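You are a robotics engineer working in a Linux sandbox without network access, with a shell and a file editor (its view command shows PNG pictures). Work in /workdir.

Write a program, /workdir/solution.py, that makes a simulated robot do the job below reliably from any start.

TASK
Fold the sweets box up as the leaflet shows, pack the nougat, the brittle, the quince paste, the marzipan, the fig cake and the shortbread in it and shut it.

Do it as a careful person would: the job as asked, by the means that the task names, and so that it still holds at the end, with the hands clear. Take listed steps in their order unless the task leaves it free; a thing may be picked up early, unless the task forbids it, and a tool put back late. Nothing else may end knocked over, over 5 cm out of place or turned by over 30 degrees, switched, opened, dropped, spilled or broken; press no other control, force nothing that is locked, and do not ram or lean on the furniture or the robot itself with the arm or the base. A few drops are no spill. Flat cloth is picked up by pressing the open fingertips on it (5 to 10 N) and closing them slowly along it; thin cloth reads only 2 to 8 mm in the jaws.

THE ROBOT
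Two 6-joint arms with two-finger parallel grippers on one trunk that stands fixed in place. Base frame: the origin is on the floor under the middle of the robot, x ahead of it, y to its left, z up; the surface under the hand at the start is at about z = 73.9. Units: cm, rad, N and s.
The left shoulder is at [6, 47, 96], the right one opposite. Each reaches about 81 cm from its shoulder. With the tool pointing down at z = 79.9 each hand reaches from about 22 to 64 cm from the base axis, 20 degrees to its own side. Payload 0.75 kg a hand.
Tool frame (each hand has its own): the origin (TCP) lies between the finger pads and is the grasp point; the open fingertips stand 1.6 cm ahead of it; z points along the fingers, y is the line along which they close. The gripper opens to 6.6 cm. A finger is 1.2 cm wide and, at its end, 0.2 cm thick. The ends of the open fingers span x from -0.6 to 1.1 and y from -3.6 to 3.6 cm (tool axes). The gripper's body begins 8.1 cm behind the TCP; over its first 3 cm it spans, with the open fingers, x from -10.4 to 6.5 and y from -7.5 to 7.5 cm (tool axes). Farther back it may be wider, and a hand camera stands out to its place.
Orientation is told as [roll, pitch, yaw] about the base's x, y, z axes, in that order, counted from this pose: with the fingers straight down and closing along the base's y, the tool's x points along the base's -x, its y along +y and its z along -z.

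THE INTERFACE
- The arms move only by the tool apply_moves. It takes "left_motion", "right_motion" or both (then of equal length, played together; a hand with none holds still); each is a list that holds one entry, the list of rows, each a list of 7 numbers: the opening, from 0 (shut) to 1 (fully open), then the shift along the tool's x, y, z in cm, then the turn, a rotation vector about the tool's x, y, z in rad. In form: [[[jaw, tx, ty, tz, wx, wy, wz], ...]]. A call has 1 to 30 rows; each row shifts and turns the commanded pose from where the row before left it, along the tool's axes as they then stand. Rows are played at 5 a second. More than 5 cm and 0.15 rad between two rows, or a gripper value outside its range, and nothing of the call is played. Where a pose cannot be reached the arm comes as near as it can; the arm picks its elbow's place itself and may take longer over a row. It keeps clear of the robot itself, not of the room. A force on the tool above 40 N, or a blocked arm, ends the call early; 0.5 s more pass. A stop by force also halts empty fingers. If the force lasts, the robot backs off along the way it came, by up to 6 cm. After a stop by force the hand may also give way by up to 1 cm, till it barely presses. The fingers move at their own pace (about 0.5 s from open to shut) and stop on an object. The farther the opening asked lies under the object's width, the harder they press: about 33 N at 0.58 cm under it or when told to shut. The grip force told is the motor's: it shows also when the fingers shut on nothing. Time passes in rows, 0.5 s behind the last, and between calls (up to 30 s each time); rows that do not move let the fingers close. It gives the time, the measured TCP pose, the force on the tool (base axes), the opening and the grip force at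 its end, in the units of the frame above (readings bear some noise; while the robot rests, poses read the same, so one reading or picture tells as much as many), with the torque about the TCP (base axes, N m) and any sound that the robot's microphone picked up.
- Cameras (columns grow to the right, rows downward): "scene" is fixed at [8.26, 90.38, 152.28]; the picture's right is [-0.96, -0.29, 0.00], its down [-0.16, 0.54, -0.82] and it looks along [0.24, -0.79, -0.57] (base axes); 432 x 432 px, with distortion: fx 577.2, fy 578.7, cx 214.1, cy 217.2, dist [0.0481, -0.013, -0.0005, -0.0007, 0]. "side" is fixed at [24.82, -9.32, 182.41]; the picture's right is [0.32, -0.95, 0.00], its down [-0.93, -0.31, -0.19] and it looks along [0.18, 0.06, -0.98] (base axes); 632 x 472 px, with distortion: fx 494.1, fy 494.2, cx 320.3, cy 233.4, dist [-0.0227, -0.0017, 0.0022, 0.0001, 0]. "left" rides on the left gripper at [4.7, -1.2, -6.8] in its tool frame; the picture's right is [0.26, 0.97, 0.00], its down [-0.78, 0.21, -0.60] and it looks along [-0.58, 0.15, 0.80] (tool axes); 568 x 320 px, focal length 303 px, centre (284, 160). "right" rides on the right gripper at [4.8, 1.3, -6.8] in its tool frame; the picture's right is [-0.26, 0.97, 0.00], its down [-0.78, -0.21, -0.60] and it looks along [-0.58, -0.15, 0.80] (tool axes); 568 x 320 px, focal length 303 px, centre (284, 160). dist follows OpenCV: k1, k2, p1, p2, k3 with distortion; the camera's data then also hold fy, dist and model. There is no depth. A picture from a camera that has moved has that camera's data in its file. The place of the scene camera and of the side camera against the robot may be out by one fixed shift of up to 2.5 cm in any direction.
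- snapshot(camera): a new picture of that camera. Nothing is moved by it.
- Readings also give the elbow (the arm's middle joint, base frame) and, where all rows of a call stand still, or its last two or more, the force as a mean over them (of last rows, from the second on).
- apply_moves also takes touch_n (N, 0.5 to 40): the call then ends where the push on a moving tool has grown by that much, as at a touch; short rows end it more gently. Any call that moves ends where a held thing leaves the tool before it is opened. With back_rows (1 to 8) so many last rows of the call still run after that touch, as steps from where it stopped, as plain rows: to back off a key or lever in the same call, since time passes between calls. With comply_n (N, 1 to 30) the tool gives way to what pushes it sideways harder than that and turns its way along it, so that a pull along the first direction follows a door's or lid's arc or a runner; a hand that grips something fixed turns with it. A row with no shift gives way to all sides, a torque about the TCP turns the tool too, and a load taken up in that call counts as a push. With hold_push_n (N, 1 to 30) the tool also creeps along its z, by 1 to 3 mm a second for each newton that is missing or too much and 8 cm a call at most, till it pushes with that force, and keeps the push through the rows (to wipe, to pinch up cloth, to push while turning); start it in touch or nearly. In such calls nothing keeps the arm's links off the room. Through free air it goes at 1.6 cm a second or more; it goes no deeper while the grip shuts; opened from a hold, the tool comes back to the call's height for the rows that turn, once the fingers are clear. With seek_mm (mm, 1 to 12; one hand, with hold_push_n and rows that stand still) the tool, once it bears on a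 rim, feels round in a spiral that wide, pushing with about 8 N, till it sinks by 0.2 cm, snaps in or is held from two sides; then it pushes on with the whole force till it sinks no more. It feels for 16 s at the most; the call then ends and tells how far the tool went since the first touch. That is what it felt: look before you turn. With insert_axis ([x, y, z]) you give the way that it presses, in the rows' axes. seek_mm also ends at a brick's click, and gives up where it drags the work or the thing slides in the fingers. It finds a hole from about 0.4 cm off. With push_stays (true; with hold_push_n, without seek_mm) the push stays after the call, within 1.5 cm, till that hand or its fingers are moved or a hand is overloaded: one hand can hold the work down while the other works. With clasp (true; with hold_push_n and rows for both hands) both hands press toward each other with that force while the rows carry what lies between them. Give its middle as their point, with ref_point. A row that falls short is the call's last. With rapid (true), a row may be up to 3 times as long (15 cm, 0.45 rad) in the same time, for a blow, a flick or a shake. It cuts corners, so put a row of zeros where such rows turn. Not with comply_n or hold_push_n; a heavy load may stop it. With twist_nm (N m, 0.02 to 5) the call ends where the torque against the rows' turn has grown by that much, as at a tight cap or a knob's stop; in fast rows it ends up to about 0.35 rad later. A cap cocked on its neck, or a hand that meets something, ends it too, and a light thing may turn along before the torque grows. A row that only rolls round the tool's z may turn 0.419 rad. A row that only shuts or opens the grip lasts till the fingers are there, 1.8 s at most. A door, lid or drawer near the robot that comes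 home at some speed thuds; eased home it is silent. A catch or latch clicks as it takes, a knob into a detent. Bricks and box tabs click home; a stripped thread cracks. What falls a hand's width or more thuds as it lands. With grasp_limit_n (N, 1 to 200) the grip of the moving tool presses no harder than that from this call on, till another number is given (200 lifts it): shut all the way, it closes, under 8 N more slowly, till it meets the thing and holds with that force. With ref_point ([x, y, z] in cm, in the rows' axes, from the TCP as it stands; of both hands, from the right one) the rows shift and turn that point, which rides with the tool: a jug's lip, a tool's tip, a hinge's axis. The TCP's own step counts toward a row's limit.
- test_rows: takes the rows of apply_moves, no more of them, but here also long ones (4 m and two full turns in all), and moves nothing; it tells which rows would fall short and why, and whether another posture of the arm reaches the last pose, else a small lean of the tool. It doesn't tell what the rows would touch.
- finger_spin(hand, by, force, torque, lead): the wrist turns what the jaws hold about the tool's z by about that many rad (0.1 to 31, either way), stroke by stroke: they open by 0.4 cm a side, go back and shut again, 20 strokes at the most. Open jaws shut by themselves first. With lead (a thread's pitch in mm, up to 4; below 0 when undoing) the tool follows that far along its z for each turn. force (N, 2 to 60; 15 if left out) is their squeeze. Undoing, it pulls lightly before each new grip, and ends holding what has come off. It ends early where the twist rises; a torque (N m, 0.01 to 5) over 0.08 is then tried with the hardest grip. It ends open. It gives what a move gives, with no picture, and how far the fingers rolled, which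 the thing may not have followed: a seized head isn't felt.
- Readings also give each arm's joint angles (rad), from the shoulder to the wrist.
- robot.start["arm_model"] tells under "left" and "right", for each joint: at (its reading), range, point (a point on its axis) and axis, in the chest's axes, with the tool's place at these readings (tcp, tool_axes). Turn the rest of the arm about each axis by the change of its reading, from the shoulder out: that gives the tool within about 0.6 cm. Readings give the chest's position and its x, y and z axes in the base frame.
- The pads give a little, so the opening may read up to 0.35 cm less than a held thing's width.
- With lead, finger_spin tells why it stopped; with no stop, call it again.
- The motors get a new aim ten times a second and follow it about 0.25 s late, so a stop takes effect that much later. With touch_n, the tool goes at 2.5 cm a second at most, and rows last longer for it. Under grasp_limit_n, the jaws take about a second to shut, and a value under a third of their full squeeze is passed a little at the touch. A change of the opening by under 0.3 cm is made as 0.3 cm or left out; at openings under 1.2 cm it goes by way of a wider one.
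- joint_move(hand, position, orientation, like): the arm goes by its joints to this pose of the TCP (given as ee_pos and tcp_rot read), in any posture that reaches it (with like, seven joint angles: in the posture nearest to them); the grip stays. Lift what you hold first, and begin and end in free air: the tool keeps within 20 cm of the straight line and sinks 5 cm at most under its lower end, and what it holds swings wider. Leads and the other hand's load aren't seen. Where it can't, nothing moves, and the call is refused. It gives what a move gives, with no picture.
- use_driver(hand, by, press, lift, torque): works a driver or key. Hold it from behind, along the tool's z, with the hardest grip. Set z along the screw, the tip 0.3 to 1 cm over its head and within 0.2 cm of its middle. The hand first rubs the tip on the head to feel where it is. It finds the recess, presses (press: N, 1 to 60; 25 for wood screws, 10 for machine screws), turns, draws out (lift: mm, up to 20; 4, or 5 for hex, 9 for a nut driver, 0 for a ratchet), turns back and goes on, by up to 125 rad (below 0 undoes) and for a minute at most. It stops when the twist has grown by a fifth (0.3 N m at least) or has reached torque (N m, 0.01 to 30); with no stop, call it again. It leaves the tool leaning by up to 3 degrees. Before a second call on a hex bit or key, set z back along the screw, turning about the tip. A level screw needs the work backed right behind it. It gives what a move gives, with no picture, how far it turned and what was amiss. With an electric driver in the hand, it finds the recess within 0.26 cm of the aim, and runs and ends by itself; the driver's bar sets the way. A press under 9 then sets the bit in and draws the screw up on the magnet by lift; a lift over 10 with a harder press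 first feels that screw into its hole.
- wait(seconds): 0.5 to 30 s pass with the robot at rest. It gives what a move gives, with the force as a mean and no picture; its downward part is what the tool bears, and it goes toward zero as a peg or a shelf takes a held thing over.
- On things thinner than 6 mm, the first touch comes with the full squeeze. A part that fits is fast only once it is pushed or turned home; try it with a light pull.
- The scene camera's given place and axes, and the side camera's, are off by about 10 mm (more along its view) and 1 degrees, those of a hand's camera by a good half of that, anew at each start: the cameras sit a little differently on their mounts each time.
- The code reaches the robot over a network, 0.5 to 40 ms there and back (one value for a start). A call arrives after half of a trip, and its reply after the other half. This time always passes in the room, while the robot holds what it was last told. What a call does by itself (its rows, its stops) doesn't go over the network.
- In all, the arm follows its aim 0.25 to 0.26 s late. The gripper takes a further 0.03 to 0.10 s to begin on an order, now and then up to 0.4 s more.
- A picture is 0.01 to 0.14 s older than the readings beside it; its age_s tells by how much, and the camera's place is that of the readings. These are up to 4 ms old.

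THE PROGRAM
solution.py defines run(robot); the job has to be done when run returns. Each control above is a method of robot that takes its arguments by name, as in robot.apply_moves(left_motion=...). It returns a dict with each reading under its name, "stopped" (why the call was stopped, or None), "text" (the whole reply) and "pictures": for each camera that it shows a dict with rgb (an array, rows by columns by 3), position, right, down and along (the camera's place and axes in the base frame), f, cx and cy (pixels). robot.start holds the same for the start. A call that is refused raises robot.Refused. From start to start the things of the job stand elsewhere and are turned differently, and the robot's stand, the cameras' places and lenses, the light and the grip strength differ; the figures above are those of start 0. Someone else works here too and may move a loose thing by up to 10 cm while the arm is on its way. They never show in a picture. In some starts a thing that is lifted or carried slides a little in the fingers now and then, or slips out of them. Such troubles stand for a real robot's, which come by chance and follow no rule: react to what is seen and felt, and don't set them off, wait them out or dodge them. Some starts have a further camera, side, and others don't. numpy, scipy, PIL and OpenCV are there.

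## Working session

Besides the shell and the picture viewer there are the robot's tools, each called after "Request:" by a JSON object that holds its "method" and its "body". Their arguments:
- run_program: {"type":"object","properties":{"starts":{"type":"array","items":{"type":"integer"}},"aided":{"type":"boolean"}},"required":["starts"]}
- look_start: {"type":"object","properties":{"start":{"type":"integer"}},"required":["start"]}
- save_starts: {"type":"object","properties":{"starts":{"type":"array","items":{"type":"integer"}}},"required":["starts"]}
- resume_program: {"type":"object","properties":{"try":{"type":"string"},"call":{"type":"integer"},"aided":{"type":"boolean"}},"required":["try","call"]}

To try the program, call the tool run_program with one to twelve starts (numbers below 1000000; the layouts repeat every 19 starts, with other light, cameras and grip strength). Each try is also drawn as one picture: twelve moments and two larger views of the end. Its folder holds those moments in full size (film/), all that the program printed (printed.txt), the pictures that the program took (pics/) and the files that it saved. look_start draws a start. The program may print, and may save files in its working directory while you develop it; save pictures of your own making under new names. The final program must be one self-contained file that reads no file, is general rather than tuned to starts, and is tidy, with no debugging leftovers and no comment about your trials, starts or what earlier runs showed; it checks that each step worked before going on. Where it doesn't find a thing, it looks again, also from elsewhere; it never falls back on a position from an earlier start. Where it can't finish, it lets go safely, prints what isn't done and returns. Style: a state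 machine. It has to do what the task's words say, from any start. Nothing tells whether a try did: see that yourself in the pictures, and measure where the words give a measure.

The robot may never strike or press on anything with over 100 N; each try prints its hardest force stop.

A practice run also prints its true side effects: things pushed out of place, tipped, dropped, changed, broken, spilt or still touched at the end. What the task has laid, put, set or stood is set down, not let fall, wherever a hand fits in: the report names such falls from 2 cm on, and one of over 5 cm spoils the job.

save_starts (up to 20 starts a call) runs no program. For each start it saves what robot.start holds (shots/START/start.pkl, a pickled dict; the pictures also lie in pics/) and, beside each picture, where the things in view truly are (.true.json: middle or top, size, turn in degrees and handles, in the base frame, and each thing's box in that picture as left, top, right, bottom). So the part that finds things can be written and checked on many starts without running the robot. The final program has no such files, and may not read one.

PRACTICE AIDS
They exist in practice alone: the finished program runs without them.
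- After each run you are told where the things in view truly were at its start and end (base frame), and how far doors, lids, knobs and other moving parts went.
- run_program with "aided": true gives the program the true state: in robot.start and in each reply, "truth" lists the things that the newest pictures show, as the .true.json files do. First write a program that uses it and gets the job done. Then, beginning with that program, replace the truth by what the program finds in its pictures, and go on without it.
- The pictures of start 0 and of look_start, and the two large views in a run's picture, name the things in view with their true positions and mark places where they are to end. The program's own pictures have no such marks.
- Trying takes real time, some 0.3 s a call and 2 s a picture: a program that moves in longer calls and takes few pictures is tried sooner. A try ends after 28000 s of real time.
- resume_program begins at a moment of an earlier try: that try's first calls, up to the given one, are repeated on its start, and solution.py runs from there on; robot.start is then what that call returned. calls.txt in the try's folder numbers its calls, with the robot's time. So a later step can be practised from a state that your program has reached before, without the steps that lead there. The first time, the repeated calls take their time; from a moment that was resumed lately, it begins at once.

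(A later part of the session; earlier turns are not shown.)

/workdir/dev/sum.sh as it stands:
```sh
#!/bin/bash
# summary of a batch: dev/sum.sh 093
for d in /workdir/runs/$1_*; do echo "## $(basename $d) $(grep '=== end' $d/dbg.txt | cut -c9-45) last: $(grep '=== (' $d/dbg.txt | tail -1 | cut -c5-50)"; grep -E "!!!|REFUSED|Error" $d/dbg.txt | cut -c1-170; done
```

Request:
{"method": "run_program", "body": {"starts": [3,17,8,11,0,14], "aided": true}}

```text
start 3: the program ran to its end; ended at 365 s after 228 calls; force stops 0; side effects: none; picture: runs/093_start3/film.png
truly, at the start (base frame, cm): sweets box middle [36.7, -13.3, 74.0], turned 180.0 degrees; nougat middle [32.1, 12.3, 74.8], turned 1.0 degrees; sweets box inside top [36.7, -13.5, 74.2], turned 180.0 degrees; brittle middle [31.9, 22.7, 74.8], turned 2.0 degrees; quince paste middle [42.2, 12.4, 74.8], turned 9.0 degrees; marzipan middle [42.3, 19.7, 74.8], turned 23.0 degrees; fig cake middle [57.0, 9.4, 74.8], turned -31.0 degrees; shortbread middle [53.8, 22.6, 74.8], turned 1.0 degrees; sweets box left side middle [49.3, -13.3, 74.0], turned to 0.0 degrees (shut 90.0, open 0.0); sweets box front wall middle [36.7, -0.7, 74.0], turned to -0.0 degrees (shut 90.0, open 0.0); sweets box back wall middle [36.6, -25.9, 74.0], turned to -0.0 degrees (shut 90.0, open 0.0); sweets box wall top middle [36.7, 2.1, 74.0], turned to -0.0 degrees (shut 90.0, open 0.0); sweets box left front ear middle [49.3, -0.6, 74.0], turned to -0.0 degrees (shut 90.0, open 0.0); sweets box right side middle [24.1, -13.3, 74.0], turned to 0.0 degrees (shut 90.0, open 0.0); sweets box left back ear middle [49.2, -25.9, 74.0], turned to 0.0 degrees (shut 90.0, open 0.0); sweets box inner wall middle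 [36.7, 4.8, 74.0], turned to 0.0 degrees (shut 90.0, open 0.0)
truly, at the end (base frame, cm): sweets box middle [38.3, -24.6, 74.0], turned 179.0 degrees; nougat middle [32.1, 12.3, 74.8], turned 1.0 degrees; sweets box inside top [38.3, -24.8, 74.2], turned 179.0 degrees; brittle middle [31.9, 22.7, 74.8], turned 2.0 degrees; quince paste middle [42.2, 12.4, 74.8], turned 9.0 degrees; marzipan middle [42.3, 19.7, 74.8], turned 23.0 degrees; fig cake middle [57.0, 9.4, 74.8], turned -31.0 degrees; shortbread middle [53.8, 22.6, 74.8], turned 1.0 degrees; sweets box left front ear middle [46.3, -14.5, 77.0], turned to 80.6 degrees (shut 90.0, open 0.0); sweets box left side middle [48.9, -24.8, 76.5], turned to 79.5 degrees (shut 90.0, open 0.0); sweets box front wall middle [38.6, -12.0, 74.1], turned to 0.3 degrees (shut 90.0, open 0.0); sweets box wall top middle [38.6, -9.2, 74.1], turned to 0.3 degrees (shut 90.0, open 0.0); sweets box inner wall middle [38.7, -6.5, 74.1], turned to 0.2 degrees (shut 90.0, open 0.0); sweets box right front ear middle [30.8, -14.2, 77.0], turned to 80.3 degrees (shut 90.0, open 0.0); sweets box left back ear middle [46.0, -34.6, 77.0], turned to 90.7 degrees (shut 90.0, open 0.0); sweets box leaflet middle [72.2, -10.1, 87.2], turned -90.0 degrees
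truly, parts that move: sweets box left side turns from 90 (shut) to 0 (open) degrees: 0 at the start, 0 to 135.9 on the way, 79.5 at the end; sweets box front wall turns from 90 (shut) to 0 (open) degrees: -0 at the start, -4 to 1.2 on the way, 0.3 at the end; sweets box back wall turns from 90 (shut) to 0 (open) degrees: -0 at the start, -2.7 to 0.8 on the way, -0.1 at the end; sweets box wall top turns from 90 (shut) to 0 (open) degrees: -0 at the start, -0.2 to 2.2 on the way, 0.3 at the end; sweets box left front ear turns from 90 (shut) to 0 (open) degrees: -0 at the start, -2.1 to 148.9 on the way, 80.6 at the end; sweets box right side turns from 90 (shut) to 0 (open) degrees: 0 at the start, 0 to 136.2 on the way, 79.7 at the end; sweets box left back ear turns from 90 (shut) to 0 (open) degrees: 0 at the start, 0 to 161 on the way, 90.7 at the end; sweets box inner wall turns from 90 (shut) to 0 (open) degrees: 0 at the start, 0 to 2.2 on the way, 0.2 at the end
('tip',): the right hand cannot reach [ 46.8 -14.8  24.7]
('tip',): the right hand cannot reach [ 46.8 -14.8  24.7]

start 17: the program ran to its end; ended at 376 s after 228 calls; force stops 0; side effects: none; picture: runs/093_start17/film.png
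truly, at the start (base frame, cm): sweets box middle [41.2, -15.1, 74.0], turned -179.0 degrees; nougat middle [28.4, 10.8, 74.8], turned 5.0 degrees; sweets box inside top [41.2, -15.3, 74.2], turned -179.0 degrees; brittle middle [29.3, 21.3, 74.8], turned -24.0 degrees; quince paste middle [39.0, 9.9, 74.8], turned -4.0 degrees; marzipan middle [40.4, 23.0, 74.8], turned -30.0 degrees; fig cake middle [56.7, 9.2, 74.8], turned 20.0 degrees; shortbread middle [48.5, 11.5, 74.8], turned 36.0 degrees; sweets box inner wall middle [40.9, 3.0, 74.0], turned to 0.0 degrees (shut 90.0, open 0.0); sweets box right side middle [28.6, -15.4, 74.0], turned to 0.0 degrees (shut 90.0, open 0.0); sweets box wall top middle [40.9, 0.3, 74.0], turned to -0.0 degrees (shut 90.0, open 0.0); sweets box right front ear middle [28.4, -2.6, 74.0], turned to -0.0 degrees (shut 90.0, open 0.0); sweets box front wall middle [41.0, -2.5, 74.0], turned to -0.0 degrees (shut 90.0, open 0.0); sweets box right back ear middle [28.8, -27.9, 74.0], turned to 0.0 degrees (shut 90.0, open 0.0); sweets box back wall middle [41.4, -27.8, 74.0], turned to -0.0 degrees (shut 90.0, open 0.0); sweets box left side middle [53.8, -14.9, 74.0], turned to 0.0 degrees (shut 90.0, open 0.0)
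truly, at the end (base frame, cm): sweets box middle [38.0, -25.2, 74.0], turned 178.0 degrees; nougat middle [28.4, 10.8, 74.8], turned 5.0 degrees; sweets box inside top [38.0, -25.4, 74.2], turned 178.0 degrees; brittle middle [29.3, 21.3, 74.8], turned -24.0 degrees; quince paste middle [39.0, 9.9, 74.8], turned -4.0 degrees; marzipan middle [40.4, 23.0, 74.8], turned -30.0 degrees; fig cake middle [56.7, 9.2, 74.8], turned 20.0 degrees; shortbread middle [48.5, 11.5, 74.8], turned 36.0 degrees; sweets box left front ear middle [46.2, -15.3, 77.0], turned to 81.5 degrees (shut 90.0, open 0.0); sweets box left side middle [48.7, -25.6, 76.5], turned to 78.5 degrees (shut 90.0, open 0.0); sweets box front wall middle [38.5, -12.6, 74.1], turned to 0.0 degrees (shut 90.0, open 0.0); sweets box wall top middle [38.6, -9.8, 74.1], turned to 0.3 degrees (shut 90.0, open 0.0); sweets box inner wall middle [38.7, -7.1, 74.1], turned to 0.6 degrees (shut 90.0, open 0.0); sweets box right front ear middle [30.6, -14.3, 77.0], turned to 74.6 degrees (shut 90.0, open 0.0); sweets box left back ear middle [45.6, -35.3, 77.0], turned to 91.4 degrees (shut 90.0, open 0.0); sweets box leaflet middle [72.4, -26.5, 87.2], turned -90.0 degrees
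truly, parts that move: sweets box inner wall turns from 90 (shut) to 0 (open) degrees: 0 at the start, 0 to 2.2 on the way, 0.6 at the end; sweets box right side turns from 90 (shut) to 0 (open) degrees: 0 at the start, 0 to 135.4 on the way, 79.2 at the end; sweets box wall top turns from 90 (shut) to 0 (open) degrees: -0 at the start, -0.2 to 2.2 on the way, 0.3 at the end; sweets box right front ear turns from 90 (shut) to 0 (open) degrees: -0 at the start, -1.5 to 145.4 on the way, 74.6 at the end; sweets box front wall turns from 90 (shut) to 0 (open) degrees: -0 at the start, -1.8 to 1.2 on the way, 0 at the end; sweets box right back ear turns from 90 (shut) to 0 (open) degrees: 0 at the start, -2.7 to 162.1 on the way, 92.4 at the end; sweets box back wall turns from 90 (shut) to 0 (open) degrees: -0 at the start, -3 to 0.4 on the way, -0.1 at the end; sweets box left side turns from 90 (shut) to 0 (open) degrees: 0 at the start, 0 to 134.8 on the way, 78.5 at the end
('tip',): the right hand cannot reach [ 47.  -14.8  24.7]
('tip',): the right hand cannot reach [ 47.  -14.8  24.7]

start 8: the program ran to its end; ended at 373 s after 233 calls; force stops 1, the hardest at 40 N; side effects: none; picture: runs/093_start8/film.png
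truly, at the start (base frame, cm): sweets box middle [37.7, -15.0, 74.0], turned 156.0 degrees; nougat middle [30.6, 12.1, 74.8], turned -17.0 degrees; sweets box inside top [37.6, -15.2, 74.2], turned 156.0 degrees; brittle middle [30.3, 20.0, 74.8], turned 24.0 degrees; quince paste middle [44.3, 13.0, 74.8], turned 7.0 degrees; marzipan middle [41.7, 23.3, 74.8], turned -5.0 degrees; fig cake middle [56.6, 4.9, 74.8], turned 5.0 degrees; shortbread middle [60.6, 12.4, 74.8], turned 24.0 degrees; sweets box right side middle [26.2, -9.9, 74.0], turned to 0.0 degrees (shut 90.0, open 0.0); sweets box front wall middle [42.9, -3.5, 74.0], turned to -0.0 degrees (shut 90.0, open 0.0); sweets box right front ear middle [31.4, 1.8, 74.0], turned to -0.0 degrees (shut 90.0, open 0.0); sweets box wall top middle [44.0, -1.0, 74.0], turned to -0.0 degrees (shut 90.0, open 0.0); sweets box inner wall middle [45.1, 1.5, 74.0], turned to 0.0 degrees (shut 90.0, open 0.0); sweets box back wall middle [32.5, -26.5, 74.0], turned to -0.0 degrees (shut 90.0, open 0.0); sweets box right back ear middle [21.1, -21.4, 74.0], turned to 0.0 degrees (shut 90.0, open 0.0); sweets box left side middle [49.2, -20.2, 74.0], turned to 0.0 degrees (shut 90.0, open 0.0)
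truly, at the end (base frame, cm): sweets box middle [38.0, -24.6, 74.0], turned -179.0 degrees; nougat middle [30.6, 12.1, 74.8], turned -17.0 degrees; sweets box inside top [38.0, -24.8, 74.2], turned -179.0 degrees; brittle middle [30.3, 20.0, 74.8], turned 24.0 degrees; quince paste middle [44.3, 13.0, 74.8], turned 7.0 degrees; marzipan middle [41.7, 23.3, 74.8], turned -5.0 degrees; fig cake middle [56.6, 4.9, 74.8], turned 5.0 degrees; shortbread middle [60.6, 12.4, 74.8], turned 24.0 degrees; sweets box left front ear middle [45.6, -14.2, 77.0], turned to 81.1 degrees (shut 90.0, open 0.0); sweets box left side middle [48.6, -24.4, 76.5], turned to 79.1 degrees (shut 90.0, open 0.0); sweets box front wall middle [37.8, -12.0, 74.1], turned to 0.1 degrees (shut 90.0, open 0.0); sweets box wall top middle [37.7, -9.2, 74.1], turned to 0.6 degrees (shut 90.0, open 0.0); sweets box inner wall middle [37.6, -6.5, 74.1], turned to 0.5 degrees (shut 90.0, open 0.0); sweets box right front ear middle [30.0, -14.2, 77.0], turned to 73.8 degrees (shut 90.0, open 0.0); sweets box left back ear middle [46.1, -34.3, 77.0], turned to 90.4 degrees (shut 90.0, open 0.0); sweets box leaflet middle [70.6, -25.6, 87.2], turned -92.0 degrees
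truly, parts that move: sweets box right side turns from 90 (shut) to 0 (open) degrees: 0 at the start, 0 to 135.9 on the way, 79.5 at the end; sweets box front wall turns from 90 (shut) to 0 (open) degrees: -0 at the start, -4.8 to 1.1 on the way, 0.1 at the end; sweets box right front ear turns from 90 (shut) to 0 (open) degrees: -0 at the start, -2.3 to 147.1 on the way, 73.8 at the end; sweets box wall top turns from 90 (shut) to 0 (open) degrees: -0 at the start, -0.2 to 2.3 on the way, 0.6 at the end; sweets box inner wall turns from 90 (shut) to 0 (open) degrees: 0 at the start, 0 to 2.5 on the way, 0.5 at the end; sweets box back wall turns from 90 (shut) to 0 (open) degrees: -0 at the start, -2.8 to 1 on the way, -0.1 at the end; sweets box right back ear turns from 90 (shut) to 0 (open) degrees: 0 at the start, -0.7 to 164.6 on the way, 92.5 at the end; sweets box left side turns from 90 (shut) to 0 (open) degrees: 0 at the start, 0 to 135.1 on the way, 79.1 at the end
('place',): apply_moves was stopped: stopped in row 8 (right hand): the force on the tool passed its limit at 40 N (the readings a
('tip',): the right hand cannot reach [ 46.5 -14.5  24.7]

start 11: the program ran to its end; ended at 373 s after 230 calls; force stops 0; side effects: none; picture: runs/093_start11/film.png
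truly, at the start (base frame, cm): sweets box middle [43.2, -22.4, 74.0], turned 167.0 degrees; nougat middle [34.8, 7.4, 74.8], turned 17.0 degrees; sweets box inside top [43.2, -22.6, 74.2], turned 167.0 degrees; brittle middle [33.7, 17.9, 74.8], turned -10.0 degrees; quince paste middle [47.7, 9.6, 74.8], turned -9.0 degrees; marzipan middle [45.9, 20.5, 74.8], turned 16.0 degrees; fig cake middle [57.8, 1.8, 74.8], turned -29.0 degrees; shortbread middle [58.5, 17.5, 74.8], turned 28.0 degrees; sweets box right side middle [30.9, -19.5, 74.0], turned to 0.0 degrees (shut 90.0, open 0.0); sweets box right front ear middle [33.9, -7.1, 74.0], turned to -0.0 degrees (shut 90.0, open 0.0); sweets box front wall middle [46.1, -10.1, 74.0], turned to -0.0 degrees (shut 90.0, open 0.0); sweets box wall top middle [46.7, -7.4, 74.0], turned to -0.0 degrees (shut 90.0, open 0.0); sweets box right back ear middle [28.1, -31.8, 74.0], turned to 0.0 degrees (shut 90.0, open 0.0); sweets box inner wall middle [47.4, -4.7, 74.0], turned to 0.0 degrees (shut 90.0, open 0.0); sweets box back wall middle [40.4, -34.7, 74.0], turned to -0.0 degrees (shut 90.0, open 0.0); sweets box left side middle [55.5, -25.3, 74.0], turned to 0.0 degrees (shut 90.0, open 0.0)
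truly, at the end (base frame, cm): sweets box middle [37.0, -24.7, 74.0], turned 178.0 degrees; nougat middle [34.8, 7.4, 74.8], turned 17.0 degrees; sweets box inside top [37.0, -24.9, 74.2], turned 178.0 degrees; brittle middle [33.7, 17.9, 74.8], turned -10.0 degrees; quince paste middle [47.7, 9.6, 74.8], turned -9.0 degrees; marzipan middle [45.9, 20.5, 74.8], turned 16.0 degrees; fig cake middle [57.8, 1.8, 74.8], turned -29.0 degrees; shortbread middle [58.5, 17.5, 74.8], turned 28.0 degrees; sweets box left front ear middle [45.1, -14.7, 77.0], turned to 80.9 degrees (shut 90.0, open 0.0); sweets box left side middle [47.6, -25.1, 76.5], turned to 78.6 degrees (shut 90.0, open 0.0); sweets box front wall middle [37.4, -12.1, 74.1], turned to 0.0 degrees (shut 90.0, open 0.0); sweets box wall top middle [37.5, -9.3, 74.1], turned to 0.5 degrees (shut 90.0, open 0.0); sweets box inner wall middle [37.6, -6.6, 74.1], turned to 0.4 degrees (shut 90.0, open 0.0); sweets box right front ear middle [29.5, -13.9, 77.0], turned to 75.1 degrees (shut 90.0, open 0.0); sweets box left back ear middle [44.6, -34.7, 77.0], turned to 90.8 degrees (shut 90.0, open 0.0); sweets box right side middle [26.4, -24.4, 76.5], turned to 78.4 degrees (shut 90.0, open 0.0)
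truly, parts that move: sweets box right side turns from 90 (shut) to 0 (open) degrees: 0 at the start, 0 to 134.5 on the way, 78.4 at the end; sweets box right front ear turns from 90 (shut) to 0 (open) degrees: -0 at the start, -1.4 to 145 on the way, 75.1 at the end; sweets box front wall turns from 90 (shut) to 0 (open) degrees: -0 at the start, -2.9 to 1.1 on the way, 0 at the end; sweets box wall top turns from 90 (shut) to 0 (open) degrees: -0 at the start, -0.2 to 2.2 on the way, 0.5 at the end; sweets box right back ear turns from 90 (shut) to 0 (open) degrees: 0 at the start, -2.2 to 164.3 on the way, 91.9 at the end; sweets box inner wall turns from 90 (shut) to 0 (open) degrees: 0 at the start, 0 to 2.3 on the way, 0.4 at the end; sweets box back wall turns from 90 (shut) to 0 (open) degrees: -0 at the start, -3.1 to 0.6 on the way, -0 at the end; sweets box left side turns from 90 (shut) to 0 (open) degrees: 0 at the start, 0 to 134.3 on the way, 78.6 at the end
('tip',): the right hand cannot reach [ 46.8 -14.9  24.7]
('tip',): the right hand cannot reach [ 46.8 -14.9  24.7]

start 0: the program ran to its end; ended at 106 s after 83 calls; force stops 0; side effects: none; picture: runs/093_start0/film.png
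truly, at the start (base frame, cm): sweets box middle [49.6, -19.9, 74.0], turned 180.0 degrees; nougat middle [29.1, 2.4, 74.8], turned -20.0 degrees; sweets box inside top [49.6, -20.1, 74.2], turned 180.0 degrees; brittle middle [27.6, 17.9, 74.8], turned 23.0 degrees; quince paste middle [33.7, 9.6, 74.8], turned 2.0 degrees; marzipan middle [54.8, 5.8, 74.8], turned 9.0 degrees; fig cake middle [41.9, 7.6, 74.8], turned 12.0 degrees; shortbread middle [58.4, 13.4, 74.8], turned 16.0 degrees; sweets box right side middle [37.0, -19.8, 74.0], turned to 0.0 degrees (shut 90.0, open 0.0); sweets box right front ear middle [37.1, -7.1, 74.0], turned to -0.0 degrees (shut 90.0, open 0.0); sweets box front wall middle [49.7, -7.3, 74.0], turned to -0.0 degrees (shut 90.0, open 0.0); sweets box wall top middle [49.7, -4.5, 74.0], turned to -0.0 degrees (shut 90.0, open 0.0); sweets box right back ear middle [36.9, -32.4, 74.0], turned to 0.0 degrees (shut 90.0, open 0.0); sweets box inner wall middle [49.7, -1.8, 74.0], turned to 0.0 degrees (shut 90.0, open 0.0); sweets box back wall middle [49.5, -32.5, 74.0], turned to -0.0 degrees (shut 90.0, open 0.0); sweets box left side middle [62.2, -20.0, 74.0], turned to 0.0 degrees (shut 90.0, open 0.0)
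truly, at the end (base frame, cm): sweets box middle [41.3, -21.3, 74.1], turned -175.0 degrees; nougat middle [28.8, 2.3, 74.8], turned -22.0 degrees; sweets box inside top [41.4, -21.4, 74.2], turned -175.0 degrees; brittle middle [27.6, 17.9, 74.8], turned 23.0 degrees; quince paste middle [33.7, 9.6, 74.8], turned 2.0 degrees; marzipan middle [54.8, 5.8, 74.8], turned 9.0 degrees; fig cake middle [41.9, 7.6, 74.8], turned 12.0 degrees; shortbread middle [58.4, 13.4, 74.8], turned 16.0 degrees; sweets box right front ear middle [27.6, -9.7, 74.1], turned to 0.0 degrees (shut 90.0, open 0.0); sweets box inner wall middle [39.7, -3.2, 74.1], turned to 0.0 degrees (shut 90.0, open 0.0); sweets box wall top middle [39.9, -5.9, 74.1], turned to -0.0 degrees (shut 90.0, open 0.0); sweets box front wall middle [40.2, -8.7, 74.1], turned to 0.0 degrees (shut 90.0, open 0.0); sweets box right side middle [28.8, -22.4, 74.1], turned to 0.0 degrees (shut 90.0, open 0.0); sweets box left front ear middle [52.7, -7.4, 74.1], turned to 0.0 degrees (shut 90.0, open 0.0); sweets box lid middle [43.6, -45.9, 74.0], turned to 0.0 degrees (shut 90.0, open 0.0); sweets box right lid wing middle [32.0, -47.3, 74.1], turned to 0.0 degrees (shut 90.0, open 0.0)
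truly, parts that move: sweets box right side turns from 90 (shut) to 0 (open) degrees: 0 at the start, 0 to 0 on the way, 0 at the end; sweets box right front ear turns from 90 (shut) to 0 (open) degrees: -0 at the start, -0 to -0 on the way, 0 at the end; sweets box front wall turns from 90 (shut) to 0 (open) degrees: -0 at the start, -0 to -0 on the way, 0 at the end; sweets box wall top turns from 90 (shut) to 0 (open) degrees: -0 at the start, -0.1 to 0.1 on the way, -0 at the end; sweets box right back ear turns from 90 (shut) to 0 (open) degrees: 0 at the start, 0 to 0.2 on the way, 0.1 at the end; sweets box inner wall turns from 90 (shut) to 0 (open) degrees: 0 at the start, 0 to 0.1 on the way, 0 at the end; sweets box back wall turns from 90 (shut) to 0 (open) degrees: -0 at the start, -0 to -0 on the way, -0 at the end; sweets box left side turns from 90 (shut) to 0 (open) degrees: 0 at the start, 0 to 0 on the way, 0 at the end
('raise_ear', 'near'): the ear has not stayed up
('raise_ear', 'near'): the left hand fell short

start 14: the program ran to its end; ended at 379 s after 237 calls; force stops 0; side effects: none; picture: runs/093_start14/film.png
truly, at the start (base frame, cm): sweets box middle [40.3, -16.4, 74.0], turned -177.0 degrees; nougat middle [33.1, 10.0, 74.8], turned -15.0 degrees; sweets box inside top [40.3, -16.6, 74.2], turned -177.0 degrees; brittle middle [40.0, 17.1, 74.8], turned -15.0 degrees; quince paste middle [55.3, 8.4, 74.8], turned 10.0 degrees; marzipan middle [50.1, 16.4, 74.8], turned 10.0 degrees; fig cake middle [59.5, 15.9, 74.8], turned -5.0 degrees; shortbread middle [61.7, 25.7, 74.8], turned 34.0 degrees; sweets box front wall middle [39.7, -3.8, 74.0], turned to -0.0 degrees (shut 90.0, open 0.0); sweets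 box right front ear middle [27.1, -4.3, 74.0], turned to -0.0 degrees (shut 90.0, open 0.0); sweets box wall top middle [39.6, -1.0, 74.0], turned to -0.0 degrees (shut 90.0, open 0.0); sweets box inner wall middle [39.4, 1.7, 74.0], turned to 0.0 degrees (shut 90.0, open 0.0); sweets box right side middle [27.7, -17.1, 74.0], turned to 0.0 degrees (shut 90.0, open 0.0); sweets box left front ear middle [52.3, -3.1, 74.0], turned to -0.0 degrees (shut 90.0, open 0.0); sweets box left side middle [52.9, -15.8, 74.0], turned to 0.0 degrees (shut 90.0, open 0.0); sweets box back wall middle [40.9, -29.0, 74.0], turned to -0.0 degrees (shut 90.0, open 0.0)
truly, at the end (base frame, cm): sweets box middle [37.2, -25.8, 74.0], turned 180.0 degrees; nougat middle [33.1, 10.0, 74.8], turned -15.0 degrees; sweets box inside top [37.2, -25.9, 74.2], turned 180.0 degrees; brittle middle [40.0, 17.1, 74.8], turned -15.0 degrees; quince paste middle [55.3, 8.4, 74.8], turned 10.0 degrees; marzipan middle [50.1, 16.4, 74.8], turned 10.0 degrees; fig cake middle [59.5, 15.9, 74.8], turned -5.0 degrees; shortbread middle [61.7, 25.7, 74.8], turned 34.0 degrees; sweets box left front ear middle [45.1, -15.5, 77.0], turned to 80.5 degrees (shut 90.0, open 0.0); sweets box left side middle [47.8, -25.8, 76.5], turned to 79.1 degrees (shut 90.0, open 0.0); sweets box front wall middle [37.3, -13.1, 74.1], turned to 0.2 degrees (shut 90.0, open 0.0); sweets box wall top middle [37.3, -10.3, 74.1], turned to 0.4 degrees (shut 90.0, open 0.0); sweets box inner wall middle [37.3, -7.6, 74.1], turned to 0.4 degrees (shut 90.0, open 0.0); sweets box right front ear middle [29.4, -14.9, 77.0], turned to 70.6 degrees (shut 90.0, open 0.0); sweets box left back ear middle [45.1, -35.6, 77.0],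 turned to 90.1 degrees (shut 90.0, open 0.0); sweets box right side middle [26.6, -25.7, 76.5], turned to 79.1 degrees (shut 90.0, open 0.0)
truly, parts that move: sweets box front wall turns from 90 (shut) to 0 (open) degrees: -0 at the start, -3.2 to 1.2 on the way, 0.2 at the end; sweets box right front ear turns from 90 (shut) to 0 (open) degrees: -0 at the start, -2 to 144 on the way, 70.6 at the end; sweets box wall top turns from 90 (shut) to 0 (open) degrees: -0 at the start, -0.2 to 1.9 on the way, 0.4 at the end; sweets box inner wall turns from 90 (shut) to 0 (open) degrees: 0 at the start, 0 to 1.9 on the way, 0.4 at the end; sweets box right side turns from 90 (shut) to 0 (open) degrees: 0 at the start, 0 to 135.4 on the way, 79.1 at the end; sweets box left front ear turns from 90 (shut) to 0 (open) degrees: -0 at the start, -1.2 to 149.2 on the way, 80.5 at the end; sweets box left side turns from 90 (shut) to 0 (open) degrees: 0 at the start, 0 to 135.2 on the way, 79.1 at the end; sweets box back wall turns from 90 (shut) to 0 (open) degrees: -0 at the start, -3.1 to 0.7 on the way, -0.1 at the end
('tip',): the right hand cannot reach [ 46.4 -15.   24.7]
('tip',): the right hand cannot reach [ 46.4 -15.   24.7]
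```

```bash
cd /workdir; dev/sum.sh 093
```

```text
## 093_start0 call 83 sim 106 real 189 at 14:47:07 last: ('raise_ear', 'near') call 83 sim 106 real 189
!!! ('raise_ear', 'near'): the ear has not stayed up
!!! ('raise_ear', 'near'): the left hand fell short
## 093_start11 call 230 sim 373 real 655 at 14:54:53 last: ('tip',) call 230 sim 373 real 655 at 14:54:53
8 joint_move REFUSED it found no way there; nothing moved
10 joint_move REFUSED it found no way there; nothing moved
11 joint_move REFUSED it found no way there; nothing moved
13 joint_move REFUSED it found no way there; nothing moved
14 joint_move REFUSED it found no way there; nothing moved
16 joint_move REFUSED it found no way there; nothing moved
!!! ('tip',): the right hand cannot reach [ 46.8 -14.9  24.7]
!!! ('tip',): the right hand cannot reach [ 46.8 -14.9  24.7]
## 093_start14 call 237 sim 379 real 694 at 14:55:32 last: ('tip',) call 237 sim 379 real 694 at 14:55:32
!!! ('tip',): the right hand cannot reach [ 46.4 -15.   24.7]
!!! ('tip',): the right hand cannot reach [ 46.4 -15.   24.7]
## 093_start17 call 228 sim 376 real 682 at 14:55:20 last: ('tip',) call 228 sim 376 real 682 at 14:55:20
!!! ('tip',): the right hand cannot reach [ 47.  -14.8  24.7]
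!!! ('tip',): the right hand cannot reach [ 47.  -14.8  24.7]
## 093_start3 call 228 sim 365 real 645 at 14:55:09 last: ('tip',) call 228 sim 365 real 645 at 14:55:09
!!! ('tip',): the right hand cannot reach [ 46.8 -14.8  24.7]
!!! ('tip',): the right hand cannot reach [ 46.8 -14.8  24.7]
## 093_start8 call 233 sim 373 real 660 at 14:55:19 last: ('tip',) call 233 sim 373 real 660 at 14:55:19
!!! ('place',): apply_moves was stopped: stopped in row 8 (right hand): the force on the tool passed its limit at 40 N (the readings are from after the stop); the command
!!! ('tip',): the right hand cannot reach [ 46.5 -14.5  24.7]
```

```bash
cd /workdir && tail -14 runs/093_start3/dbg.txt | cut -c1-170; echo; sed -n 1,24p runs/093_start11/dbg.txt | cut -c1-190; echo; grep -A14 "=== ('place',) call 31" runs/093_start8/dbg.txt | cut -c1-170; echo; grep -A70 calibrated runs/093_start0/dbg.txt | cut -c1-170
```

```text
219 346s let_go.rise l[-0.7 33.2 20.2]e[-0.  -0.4  0.2] F[-1 -1 -3] j1.49 
=== ('tip',) call 219 sim 346 real 616 at 14:54:40 pics 29
220 347s pinch.hover r[ 8.2 10.2  7.7]e[-0.2 -0.1 -0.5] F[ 9  6 -2] j2.98 
221 348s hover.trim r[ 8.3 10.2  8.4]e[-0.  -0.1  0.2] F[ 5  5 -2] j2.98 
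222 349s hover.trim r[ 8.4 10.3  8.5]e[0.1 0.  0.3] F[-6 -4  0] j2.98 
223 351s tip.pinch r[ 7.5 10.3  4. ]e[0.3 0.  0.7] F[-2 -2  6] j0.19 
224 358s _run_code.tip r[ 7.1 -4.3 20.3]e[ -0.1 -14.6  17. ] F[ 1 -1 -1] j0.19 
225 360s _run_code.tip r[ 7.4 10.3  4. ]e[0.1 0.1 0.7] F[-6 -4  0] j0.19 
226 362s tip.release r[ 8.9 10.3 10.4]e[0.  0.  0.3] F[ 0  1 -3] j2.48 
!!! ('tip',): the right hand cannot reach [ 46.8 -14.8  24.7]
227 364s let_go.release r[ 9.8 10.3 14.4]e[0.  0.  0.4] F[-9 -6 -1] j3.97 
228 365s let_go.release l[-0.6 33.1 20.7]e[ 0.1 -0.5  0.7] F[ 3 -2 -2] j3.01 
=== ('tip',) call 228 sim 365 real 645 at 14:55:09 pics 29
=== end call 228 sim 365 real 645 at 14:55:09

=== ('survey',) call 0 sim 0 real 0 at 14:43:57 pics 0
3 2s jump.swing l[31.9 36.1 19.7] F[ 4 -2  0] j6.59 
4 3s jump.swing r[ 24.7 -17.4  28.8] F[3 4 2] j6.59 
6 5s jump.swing r[-5.6 16.  14.4] F[-3 -6  0] j6.59 
8 joint_move REFUSED it found no way there; nothing moved
9 8s jump.swing r[ -4.7 -11.2  31.8] F[3 2 2] j6.59 
10 joint_move REFUSED it found no way there; nothing moved
11 joint_move REFUSED it found no way there; nothing moved
12 10s jump.swing r[-11.9 -29.4  27.7] F[2 1 2] j6.59 
13 joint_move REFUSED it found no way there; nothing moved
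14 joint_move REFUSED it found no way there; nothing moved
15 12s jump.swing r[-17.7 -33.4  23.2] F[ 0 -2  2] j6.59 
16 joint_move REFUSED it found no way there; nothing moved
17 14s jump.swing r[  5.  -40.7  10.4] F[-3  3  2] j6.59 
19 18s jump.swing r[ -1.9 -29.1  16.6] F[ 0  0 -3] j6.59 
21 20s jump.swing r[-22.7  12.8  11.7] F[ 0 -2  2] j6.59 
23 21s park.rise r[-22.7  12.7  12.8]e[-0.1 -0.5 -1.2] F[ 1  0 -3] j6.59 
24 24s jump.swing r[ -2.  -25.6  23.7] F[5 0 0] j6.59 
25 26s jump.swing l[-7.3 20.3 14.6] F[-3  7  1] j6.59 
27 28s jump.swing l[-5.5 33.1  9.7] F[ 4 -4 -2] j6.59 
29 31s jump.swing l[-17.1  11.7  11.8] F[-1  9  0] j6.59 
31 32s jump.swing l[-19.    7.1  10.5] F[ 2 -8 -3] j6.59 
33 35s jump.swing l[-7.2 16.8 10.3] F[-7  7  1] j6.59 
35 36s jump.swing l[-7.2 26.8 10.2] F[ 8 -6 -2] j6.59 

=== ('place',) call 31 sim 36 real 62 at 14:45:21 pics 14
32 41s hover.rise l[-26.6  44.2  19.7]e[-0.3  0.2 -0.4] F[ 4 -2 -1] j0.0 
33 43s jump.swing l[-0.4 12.7  7.6] F[-3  4  2] j0.0 
34 44s hover.hover l[-0.5 12.8  1.1]e[-0.5  0.5 -1.3] F[-5  4  2] j0.0 
35 45s hover.trim l[ 0.1 12.8  1.5]e[ 0.1  0.3 -1. ] F[ 0 -1 -3] j0.0 
36 46s hover.trim l[ 0.1 12.7  2.2]e[ 0.   0.2 -0.2] F[ 4 -6 -4] j0.0 
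37 47s hover.rise r[  8.6 -32.3  23.8]e[-0.4  0.1 -0.3] F[2 0 0] j0.0 
38 48s jump.swing r[ -0.  -22.2   8.6] F[0 1 3] j0.0 
39 49s hover.hover r[ -0.2 -22.3   2. ]e[-0.4 -0.2 -0.3] F[1 0 3] j0.0 
40 50s hover.trim r[  0.2 -21.9   2.3]e[0.1 0.  0. ] F[-1  1 -3] j0.0 
41 52s drag.together l[-0.  12.2  0.4]e[ 2.7  8.1 -9. ] F[ 2 -5  1] j0.0 r[  1.  -22.1   0.4]e[-14.6  10.5  -8.9] F[ 2 -2  4] j0.0 stopped in row 8 (right hand): the forc
!!! ('place',): apply_moves was stopped: stopped in row 8 (right hand): the force on the tool passed its limit at 40 N (the readings are from after the stop); the command
42 54s let_go.release r[  0.9 -21.8   4.6]e[0.  0.3 0.2] F[ 0  0 -3] j1.51 
43 56s let_go.rise r[  0.7 -22.   24.1]e[-0.2  0.2  0.1] F[ 1  0 -3] j1.51 
44 57s let_go.release l[-1.9 13.4  4.7]e[ 0.3 -0.3  1.2] F[ 4 -5 -4] j1.49 

   calibrated [6, 6] 12 [ 49.47 -20.29  -0.56] | TRUE [49.6, -19.9] 0.0 t0  [ 1.2  0.5 -0.9 -2.1 -0.3  2.2] [ 1.8  0.1 -0.1 -5.8  0.9 -0.3]
=== ('place',) call 31 sim 35 real 58 at 14:44:57 pics 14
32 40s hover.rise l[-17.6  56.2  19.8]e[-0.2  0.2 -0.4] F[ 3 -2  0] j0.0 
33 42s jump.swing l[-6.3 12.9  7.4] F[-3  5  1] j0.0 
34 43s hover.hover l[-6.3 13.   0.8]e[-0.4  0.5 -1.6] F[-3  5  2] j0.0 
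35 44s hover.trim l[-6.3 12.6  1.5]e[-0.4  0.1 -0.9] F[ 1 -3 -3] j0.0 
36 44s hover.trim l[-5.9 12.6  2.2]e[-0.   0.1 -0.3] F[ 2 -2 -4] j0.0 
37 46s hover.rise r[-16.9 -29.1  23.7]e[-0.4  0.1 -0.4] F[2 0 1] j0.0 
38 47s jump.swing r[ -0.4 -22.1   8.1] F[-5 -1  0] j0.0 
39 48s hover.hover r[ -0.2 -22.    1.5]e[-0.4  0.  -0.8] F[0 0 2] j0.0 
40 49s hover.trim r[ -0.  -22.1   1.9]e[-0.2 -0.1 -0.4] F[ 6  1 -3] j0.0 
41 50s hover.trim r[ -0.  -22.    2.2]e[-0.2  0.  -0.1] F[ 0  0 -3] j0.0 
42 55s drag.together l[-15.6   7.4   9.2]e[-0.1  0.1 -0.2] F[ 1 -1 -3] j0.0 r[ -5.  -26.1   9.1]e[-0.1 -0.  -0.2] F[ 0  0 -4] j0.0 
43 56s _run_code.place l[-4.6 22.4 11.6]e[ 0.1 -0.   0.2] F[ 3 -5 -2] j0.0 
44 57s picture.rise r[  0. -22.  15.]e[-0.2  0.  -0. ] F[ 0  0 -4] j6.55 
45 58s jump.swing r[ -7.1 -18.7  24.2] F[4 0 0] j6.55 
   fit 46 q1.00 n137 d0.2 x=42.2 y=-24.5 y=5.8 | TRUE [42.5, -24.3] 6.0 t0 
=== ('raise_ear', 'near') call 46 sim 58 real 101 at 14:45:39 pics 15
47 60s jump.swing r[ -7.2 -18.6  23.9] F[-4 -1 -1] j6.55 
   fit 48 q1.00 n134 d7.6 x=42.2 y=-24.5 y=5.8 nbe=-0.0 | TRUE [42.5, -24.3] 6.0 t0 
49 62s jump.swing r[-16.4  -6.7  24.2] F[4 2 1] j6.55 
   fit 50 q1.00 n161 d2.8 x=42.5 y=-24.7 y=5.8 nbe=1.6 | TRUE [42.5, -24.3] 6.0 t0 
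51 64s hover.hover l[-6.7 18.2  3.5]e[ 0.3 -0.1  0.6] F[-3  3  2] j0.0 
52 64s hover.trim l[-6.9 18.3  3.1]e[ 0.1 -0.   0.2] F[ 0 -1  2] j0.0 
53 65s hover.trim l[-7.  18.4  2.8]e[ 0.   0.  -0.1] F[1 0 2] j0.0 
54 67s hold_down.press l[-7.  18.6  0.3]e[-0.   0.2 -0.1] F[ 0 -4 14] j0.0 
55 69s jump.swing r[ -7.1 -18.5  24. ] F[-4  0 -1] j6.55 
   fit 56 q1.00 n134 d7.1 x=42.3 y=-24.5 y=5.7 nbe=0.2 | TRUE [42.5, -24.3] 6.0 t0 
57 71s jump.swing r[-16.5  -6.7  24.2] F[4 3 1] j6.55 
   fit 58 q1.00 n164 d2.8 x=42.4 y=-24.6 y=5.9 nbe=1.6 | TRUE [42.5, -24.3] 6.0 t0 
59 72s jump.swing r[-12.8 -12.6   9.2] F[1 1 1] j6.55 
60 74s hover.hover r[-12.7 -12.8   2.4]e[ 0.  -0.1  0.2] F[1 0 2] j6.55 
61 74s hover.trim r[-12.7 -12.6   2.1]e[ 0.   0.1 -0.1] F[-2  0  1] j6.55 
62 75s hover.trim r[-12.6 -12.7   2.4]e[0.1 0.1 0.1] F[ 0  0 -4] j6.55 
63 76s _run_code.raise_ear r[-12.5 -12.7   0.8]e[0.2 0.  0.1] F[2 0 3] j6.55 
64 78s _run_code.raise_ear r[-12.4 -12.2   1. ]e[ 0.3 -0.6  0.1] F[  0 -10  -1] j6.61 
65 81s _run_code.raise_ear r[-12.7 -10.4   4.2]e[-0.3  0.9  0.3] F[ 0  0 -4] j6.55 
66 82s _run_code.raise_ear r[-12.7 -13.6   4.4]e[ 0.  -0.   0.3] F[ 4  1 -4] j6.55 
67 84s _run_code.raise_ear r[-12.9 -13.4   1.9]e[-0.2  0.   0.1] F[-2  0  3] j6.55 
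68 84s raise_ear.trim r[-12.5 -13.4   1.8]e[ 0.2 -0.   0.1] F[-2  0  2] j6.55 
69 88s _run_code.raise_ear r[-12.5 -13.8   8.3]e[ 0.2 -0.   0. ] F[ 1  1 -4] j6.55 
70 89s picture.rise r[-12.7 -13.8  14.9]e[-0.  -0.  -0.1] F[ 0  1 -3] j6.55 
71 91s jump.swing r[ -7.  -18.6  23.8] F[-4 -1 -2] j6.55 
   fit 72 q1.00 n133 d7.1 x=42.2 y=-24.5 y=5.3 nbe=3.8 | TRUE [42.4, -24.3] 6.0 t0 
73 93s jump.swing r[-16.3  -6.5  24.2] F[3 2 1] j6.55 
   fit 74 q1.00 n158 d2.9 x=42.4 y=-24.7 y=5.3 nbe=1.9 | TRUE [42.4, -24.3] 6.0 t0 
!!! ('raise_ear', 'near'): the ear has not stayed up
75 94s let_go.release r[-16.6  -6.4  24.2]e[-0.1  0.   0.2] F[3 3 1] j6.55 
76 96s let_go.release l[-7.1 18.2  0.9]e[ 0.2 -2.8 -2.5] F[-1 -2  4] j1.42 
77 97s let_go.rise l[-8.3 19.9 13. ]e[-1.1 -1.2 -7. ] F[ 1 -1 -3] j1.49 
=== ('raise_ear', 'near') call 77 sim 97 real 173 at 14:46:52 pics 21
78 99s jump.swing r[ -6.9 -18.5  23.9] F[-4  0 -1] j6.55 
   fit 79 q1.00 n139 d3.5 x=41.6 y=-23.4 y=5.3 nbe=-0.0 | TRUE [41.8, -23.2] 6.0 t0 
80 101s hover.hover l[-6.6 15.9  0.3]e[ 0.7 -2.5 -2.6] F[-7 15 32] j0.0 
!!! ('raise_ear', 'near'): the left hand fell short
81 102s let_go.release r[ -6.2 -19.9  23.9]e[ 0.1  0.  -0.1] F[-4 -1  0] j6.55 
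82 104s let_go.release l[-7.6 19.2  0.9]e[-0.4 -1.9 -5. ] F[ 2 -7  5] j1.39 
83 106s let_go.rise l[-8.2 19.7 13.2]e[-1.1 -1.5 -6.8] F[ 1 -1 -3] j1.49 
=== ('raise_ear', 'near') call 83 sim 106 real 189 at 14:47:07 pics 22
=== end call 83 sim 106 real 189 at 14:47:07
```

```bash
cd /workdir && ls runs/093_start0; sed -n '8p;10p;13p;16p;17p' runs/093_start11/calls.txt | cut -c1-330; sed -n '76,77p' runs/093_start0/calls.txt | cut -c1-600; grep -n -A16 "^def tip" dev/lid.py | tail -18 | cut -c1-240; for s in 3 17 8 11 14; do grep -A6 -B0 "trim r" runs/093_start$s/dbg.txt | grep -m3 "raise_ear r" | cut -c18-100; done
```

```text
calls.txt
dbg.txt
film
film.png
pics
printed.txt
snaps
solution.py
states
8 7.5 s joint_move
10 11.7 s joint_move
13 17.5 s joint_move
16 20.5 s snapshot
17 21.3 s apply_moves
76 95.6 s apply_moves
77 97.3 s apply_moves
--
163:def tip(b,goal,yaw,top=84,hold=3):
164-    h=b.R; at=front(b,h,z=1.4); grab(b,h,at); c,B=b.c.copy(),b.B.copy(); U=B[:,0]
165-    def w(a):
166-        x=at(c,B,a*.9,m=U*.17*min(1,a/20),f=O); return dict(x,p=x['p']+.6*UP,R=at(c,B,a)['R'])
167-    h.path([w(a) for a in np.linspace(5,top,13)]+[dict(n=5*hold)]); b.snap('scene'); print('tipped',h.opening(),h.force().round(),b.state())
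168-    h.path([dict(w(a),m=O) for a in np.linspace(top-7,0,12)]); b.c,b.B=c,B; slide(b,h,at,goal,yaw); release(b,h,4,12); b.snap('right'); b.snap('scene'); print('tip',b.state())
169-_lidnow=lidnow
170-def lidnow(b): return _lidnow(b) if 'lid' in b.truth or 'lid flap' in b.truth else (21,9)
171-def shut(b):
172-    L,R=b.L,b.R; c0=b.c.copy(); V=b.B[:,1]
173-    t=b.W(0,10.5,3.6); K=Blade(L,azim(L,t),38,0); L.path([dict(f=O),K.at(t+4*UP+2*V,jaw=0),K.at(t+1.5*V)]); L.trim(); L.path([K.at(t,n=3)]); lstate(b)
174-    at=vblock(b); be,la=lidnow(b); e=Lid(b,be,la); t=loc(b,e.H+16.5*e.e-1.5*e.n); R.rise(22,jaw=0)
175-    R.jump(**at(t[1]-10,t[2]+9,66)); R.path([at(t[1]-10,t[2],66),at(t[1],t[2],66)]); R.trim()
176-    def step(way):
177-        lstate(b,R.path(way))
178-        if norm(b.c-c0)>3: raise Unreach('box moved')
179-        if R.force()[2]>18: raise Unreach('jam')
raise_ear r[-12.8 -13.9   8.3]e[-0.1 -0.1 -0. ] F[-1 -1 -4] j6.6 
e.raise_ear r[ 12.7 -12.8   1. ]e[ 0.1 -0.1  0.3] F[-3 -1 12] j6.54 
e.raise_ear r[ 12.9 -12.4   1.1]e[ 0.4 -0.8  0.1] F[ 6 -5 -2] j6.6 
raise_ear r[-12.7 -12.6   0.8]e[-0.   0.1  0.1] F[-2 -2 17] j6.58 
raise_ear r[-12.4 -12.4   0.9]e[ 0.4 -0.8  0. ] F[ -3 -15   2] j6.61 
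raise_ear r[-12.4 -11.5   4. ]e[0.1 0.1 0.2] F[-2 -9  0] j6.59 
raise_ear r[-12.8 -12.8   0.7]e[-0.1 -0.1  0. ] F[-5 -4 22] j6.58 
raise_ear r[-12.5 -12.6   0.8]e[ 0.3 -1.1 -0. ] F[ -9 -19  26] j6.6 
raise_ear r[-12.7 -11.5   3.7]e[ 0.   0.3 -0.1] F[-1 -6 -2] j6.6 
raise_ear r[-12.8 -12.6   0.8]e[-0.1  0.1  0.1] F[-2 -2 13] j6.55 
raise_ear r[-12.6 -12.3   0.8]e[ 0.2 -0.8 -0. ] F[ -3 -12   1] j6.59 
raise_ear r[-12.7 -11.4   3.8]e[-0.1  0.1  0.1] F[-3 -8  0] j6.59 
raise_ear r[-12.8 -12.7   0.8]e[-0.1 -0.   0. ] F[0 0 2] j6.55 
raise_ear r[-12.6 -12.2   0.8]e[ 0.1 -0.6 -0. ] F[ -4 -12   2] j6.59 
raise_ear r[-12.8 -11.2   4. ]e[-0.   0.1  0.3] F[-2 -8  1] j6.59 
```

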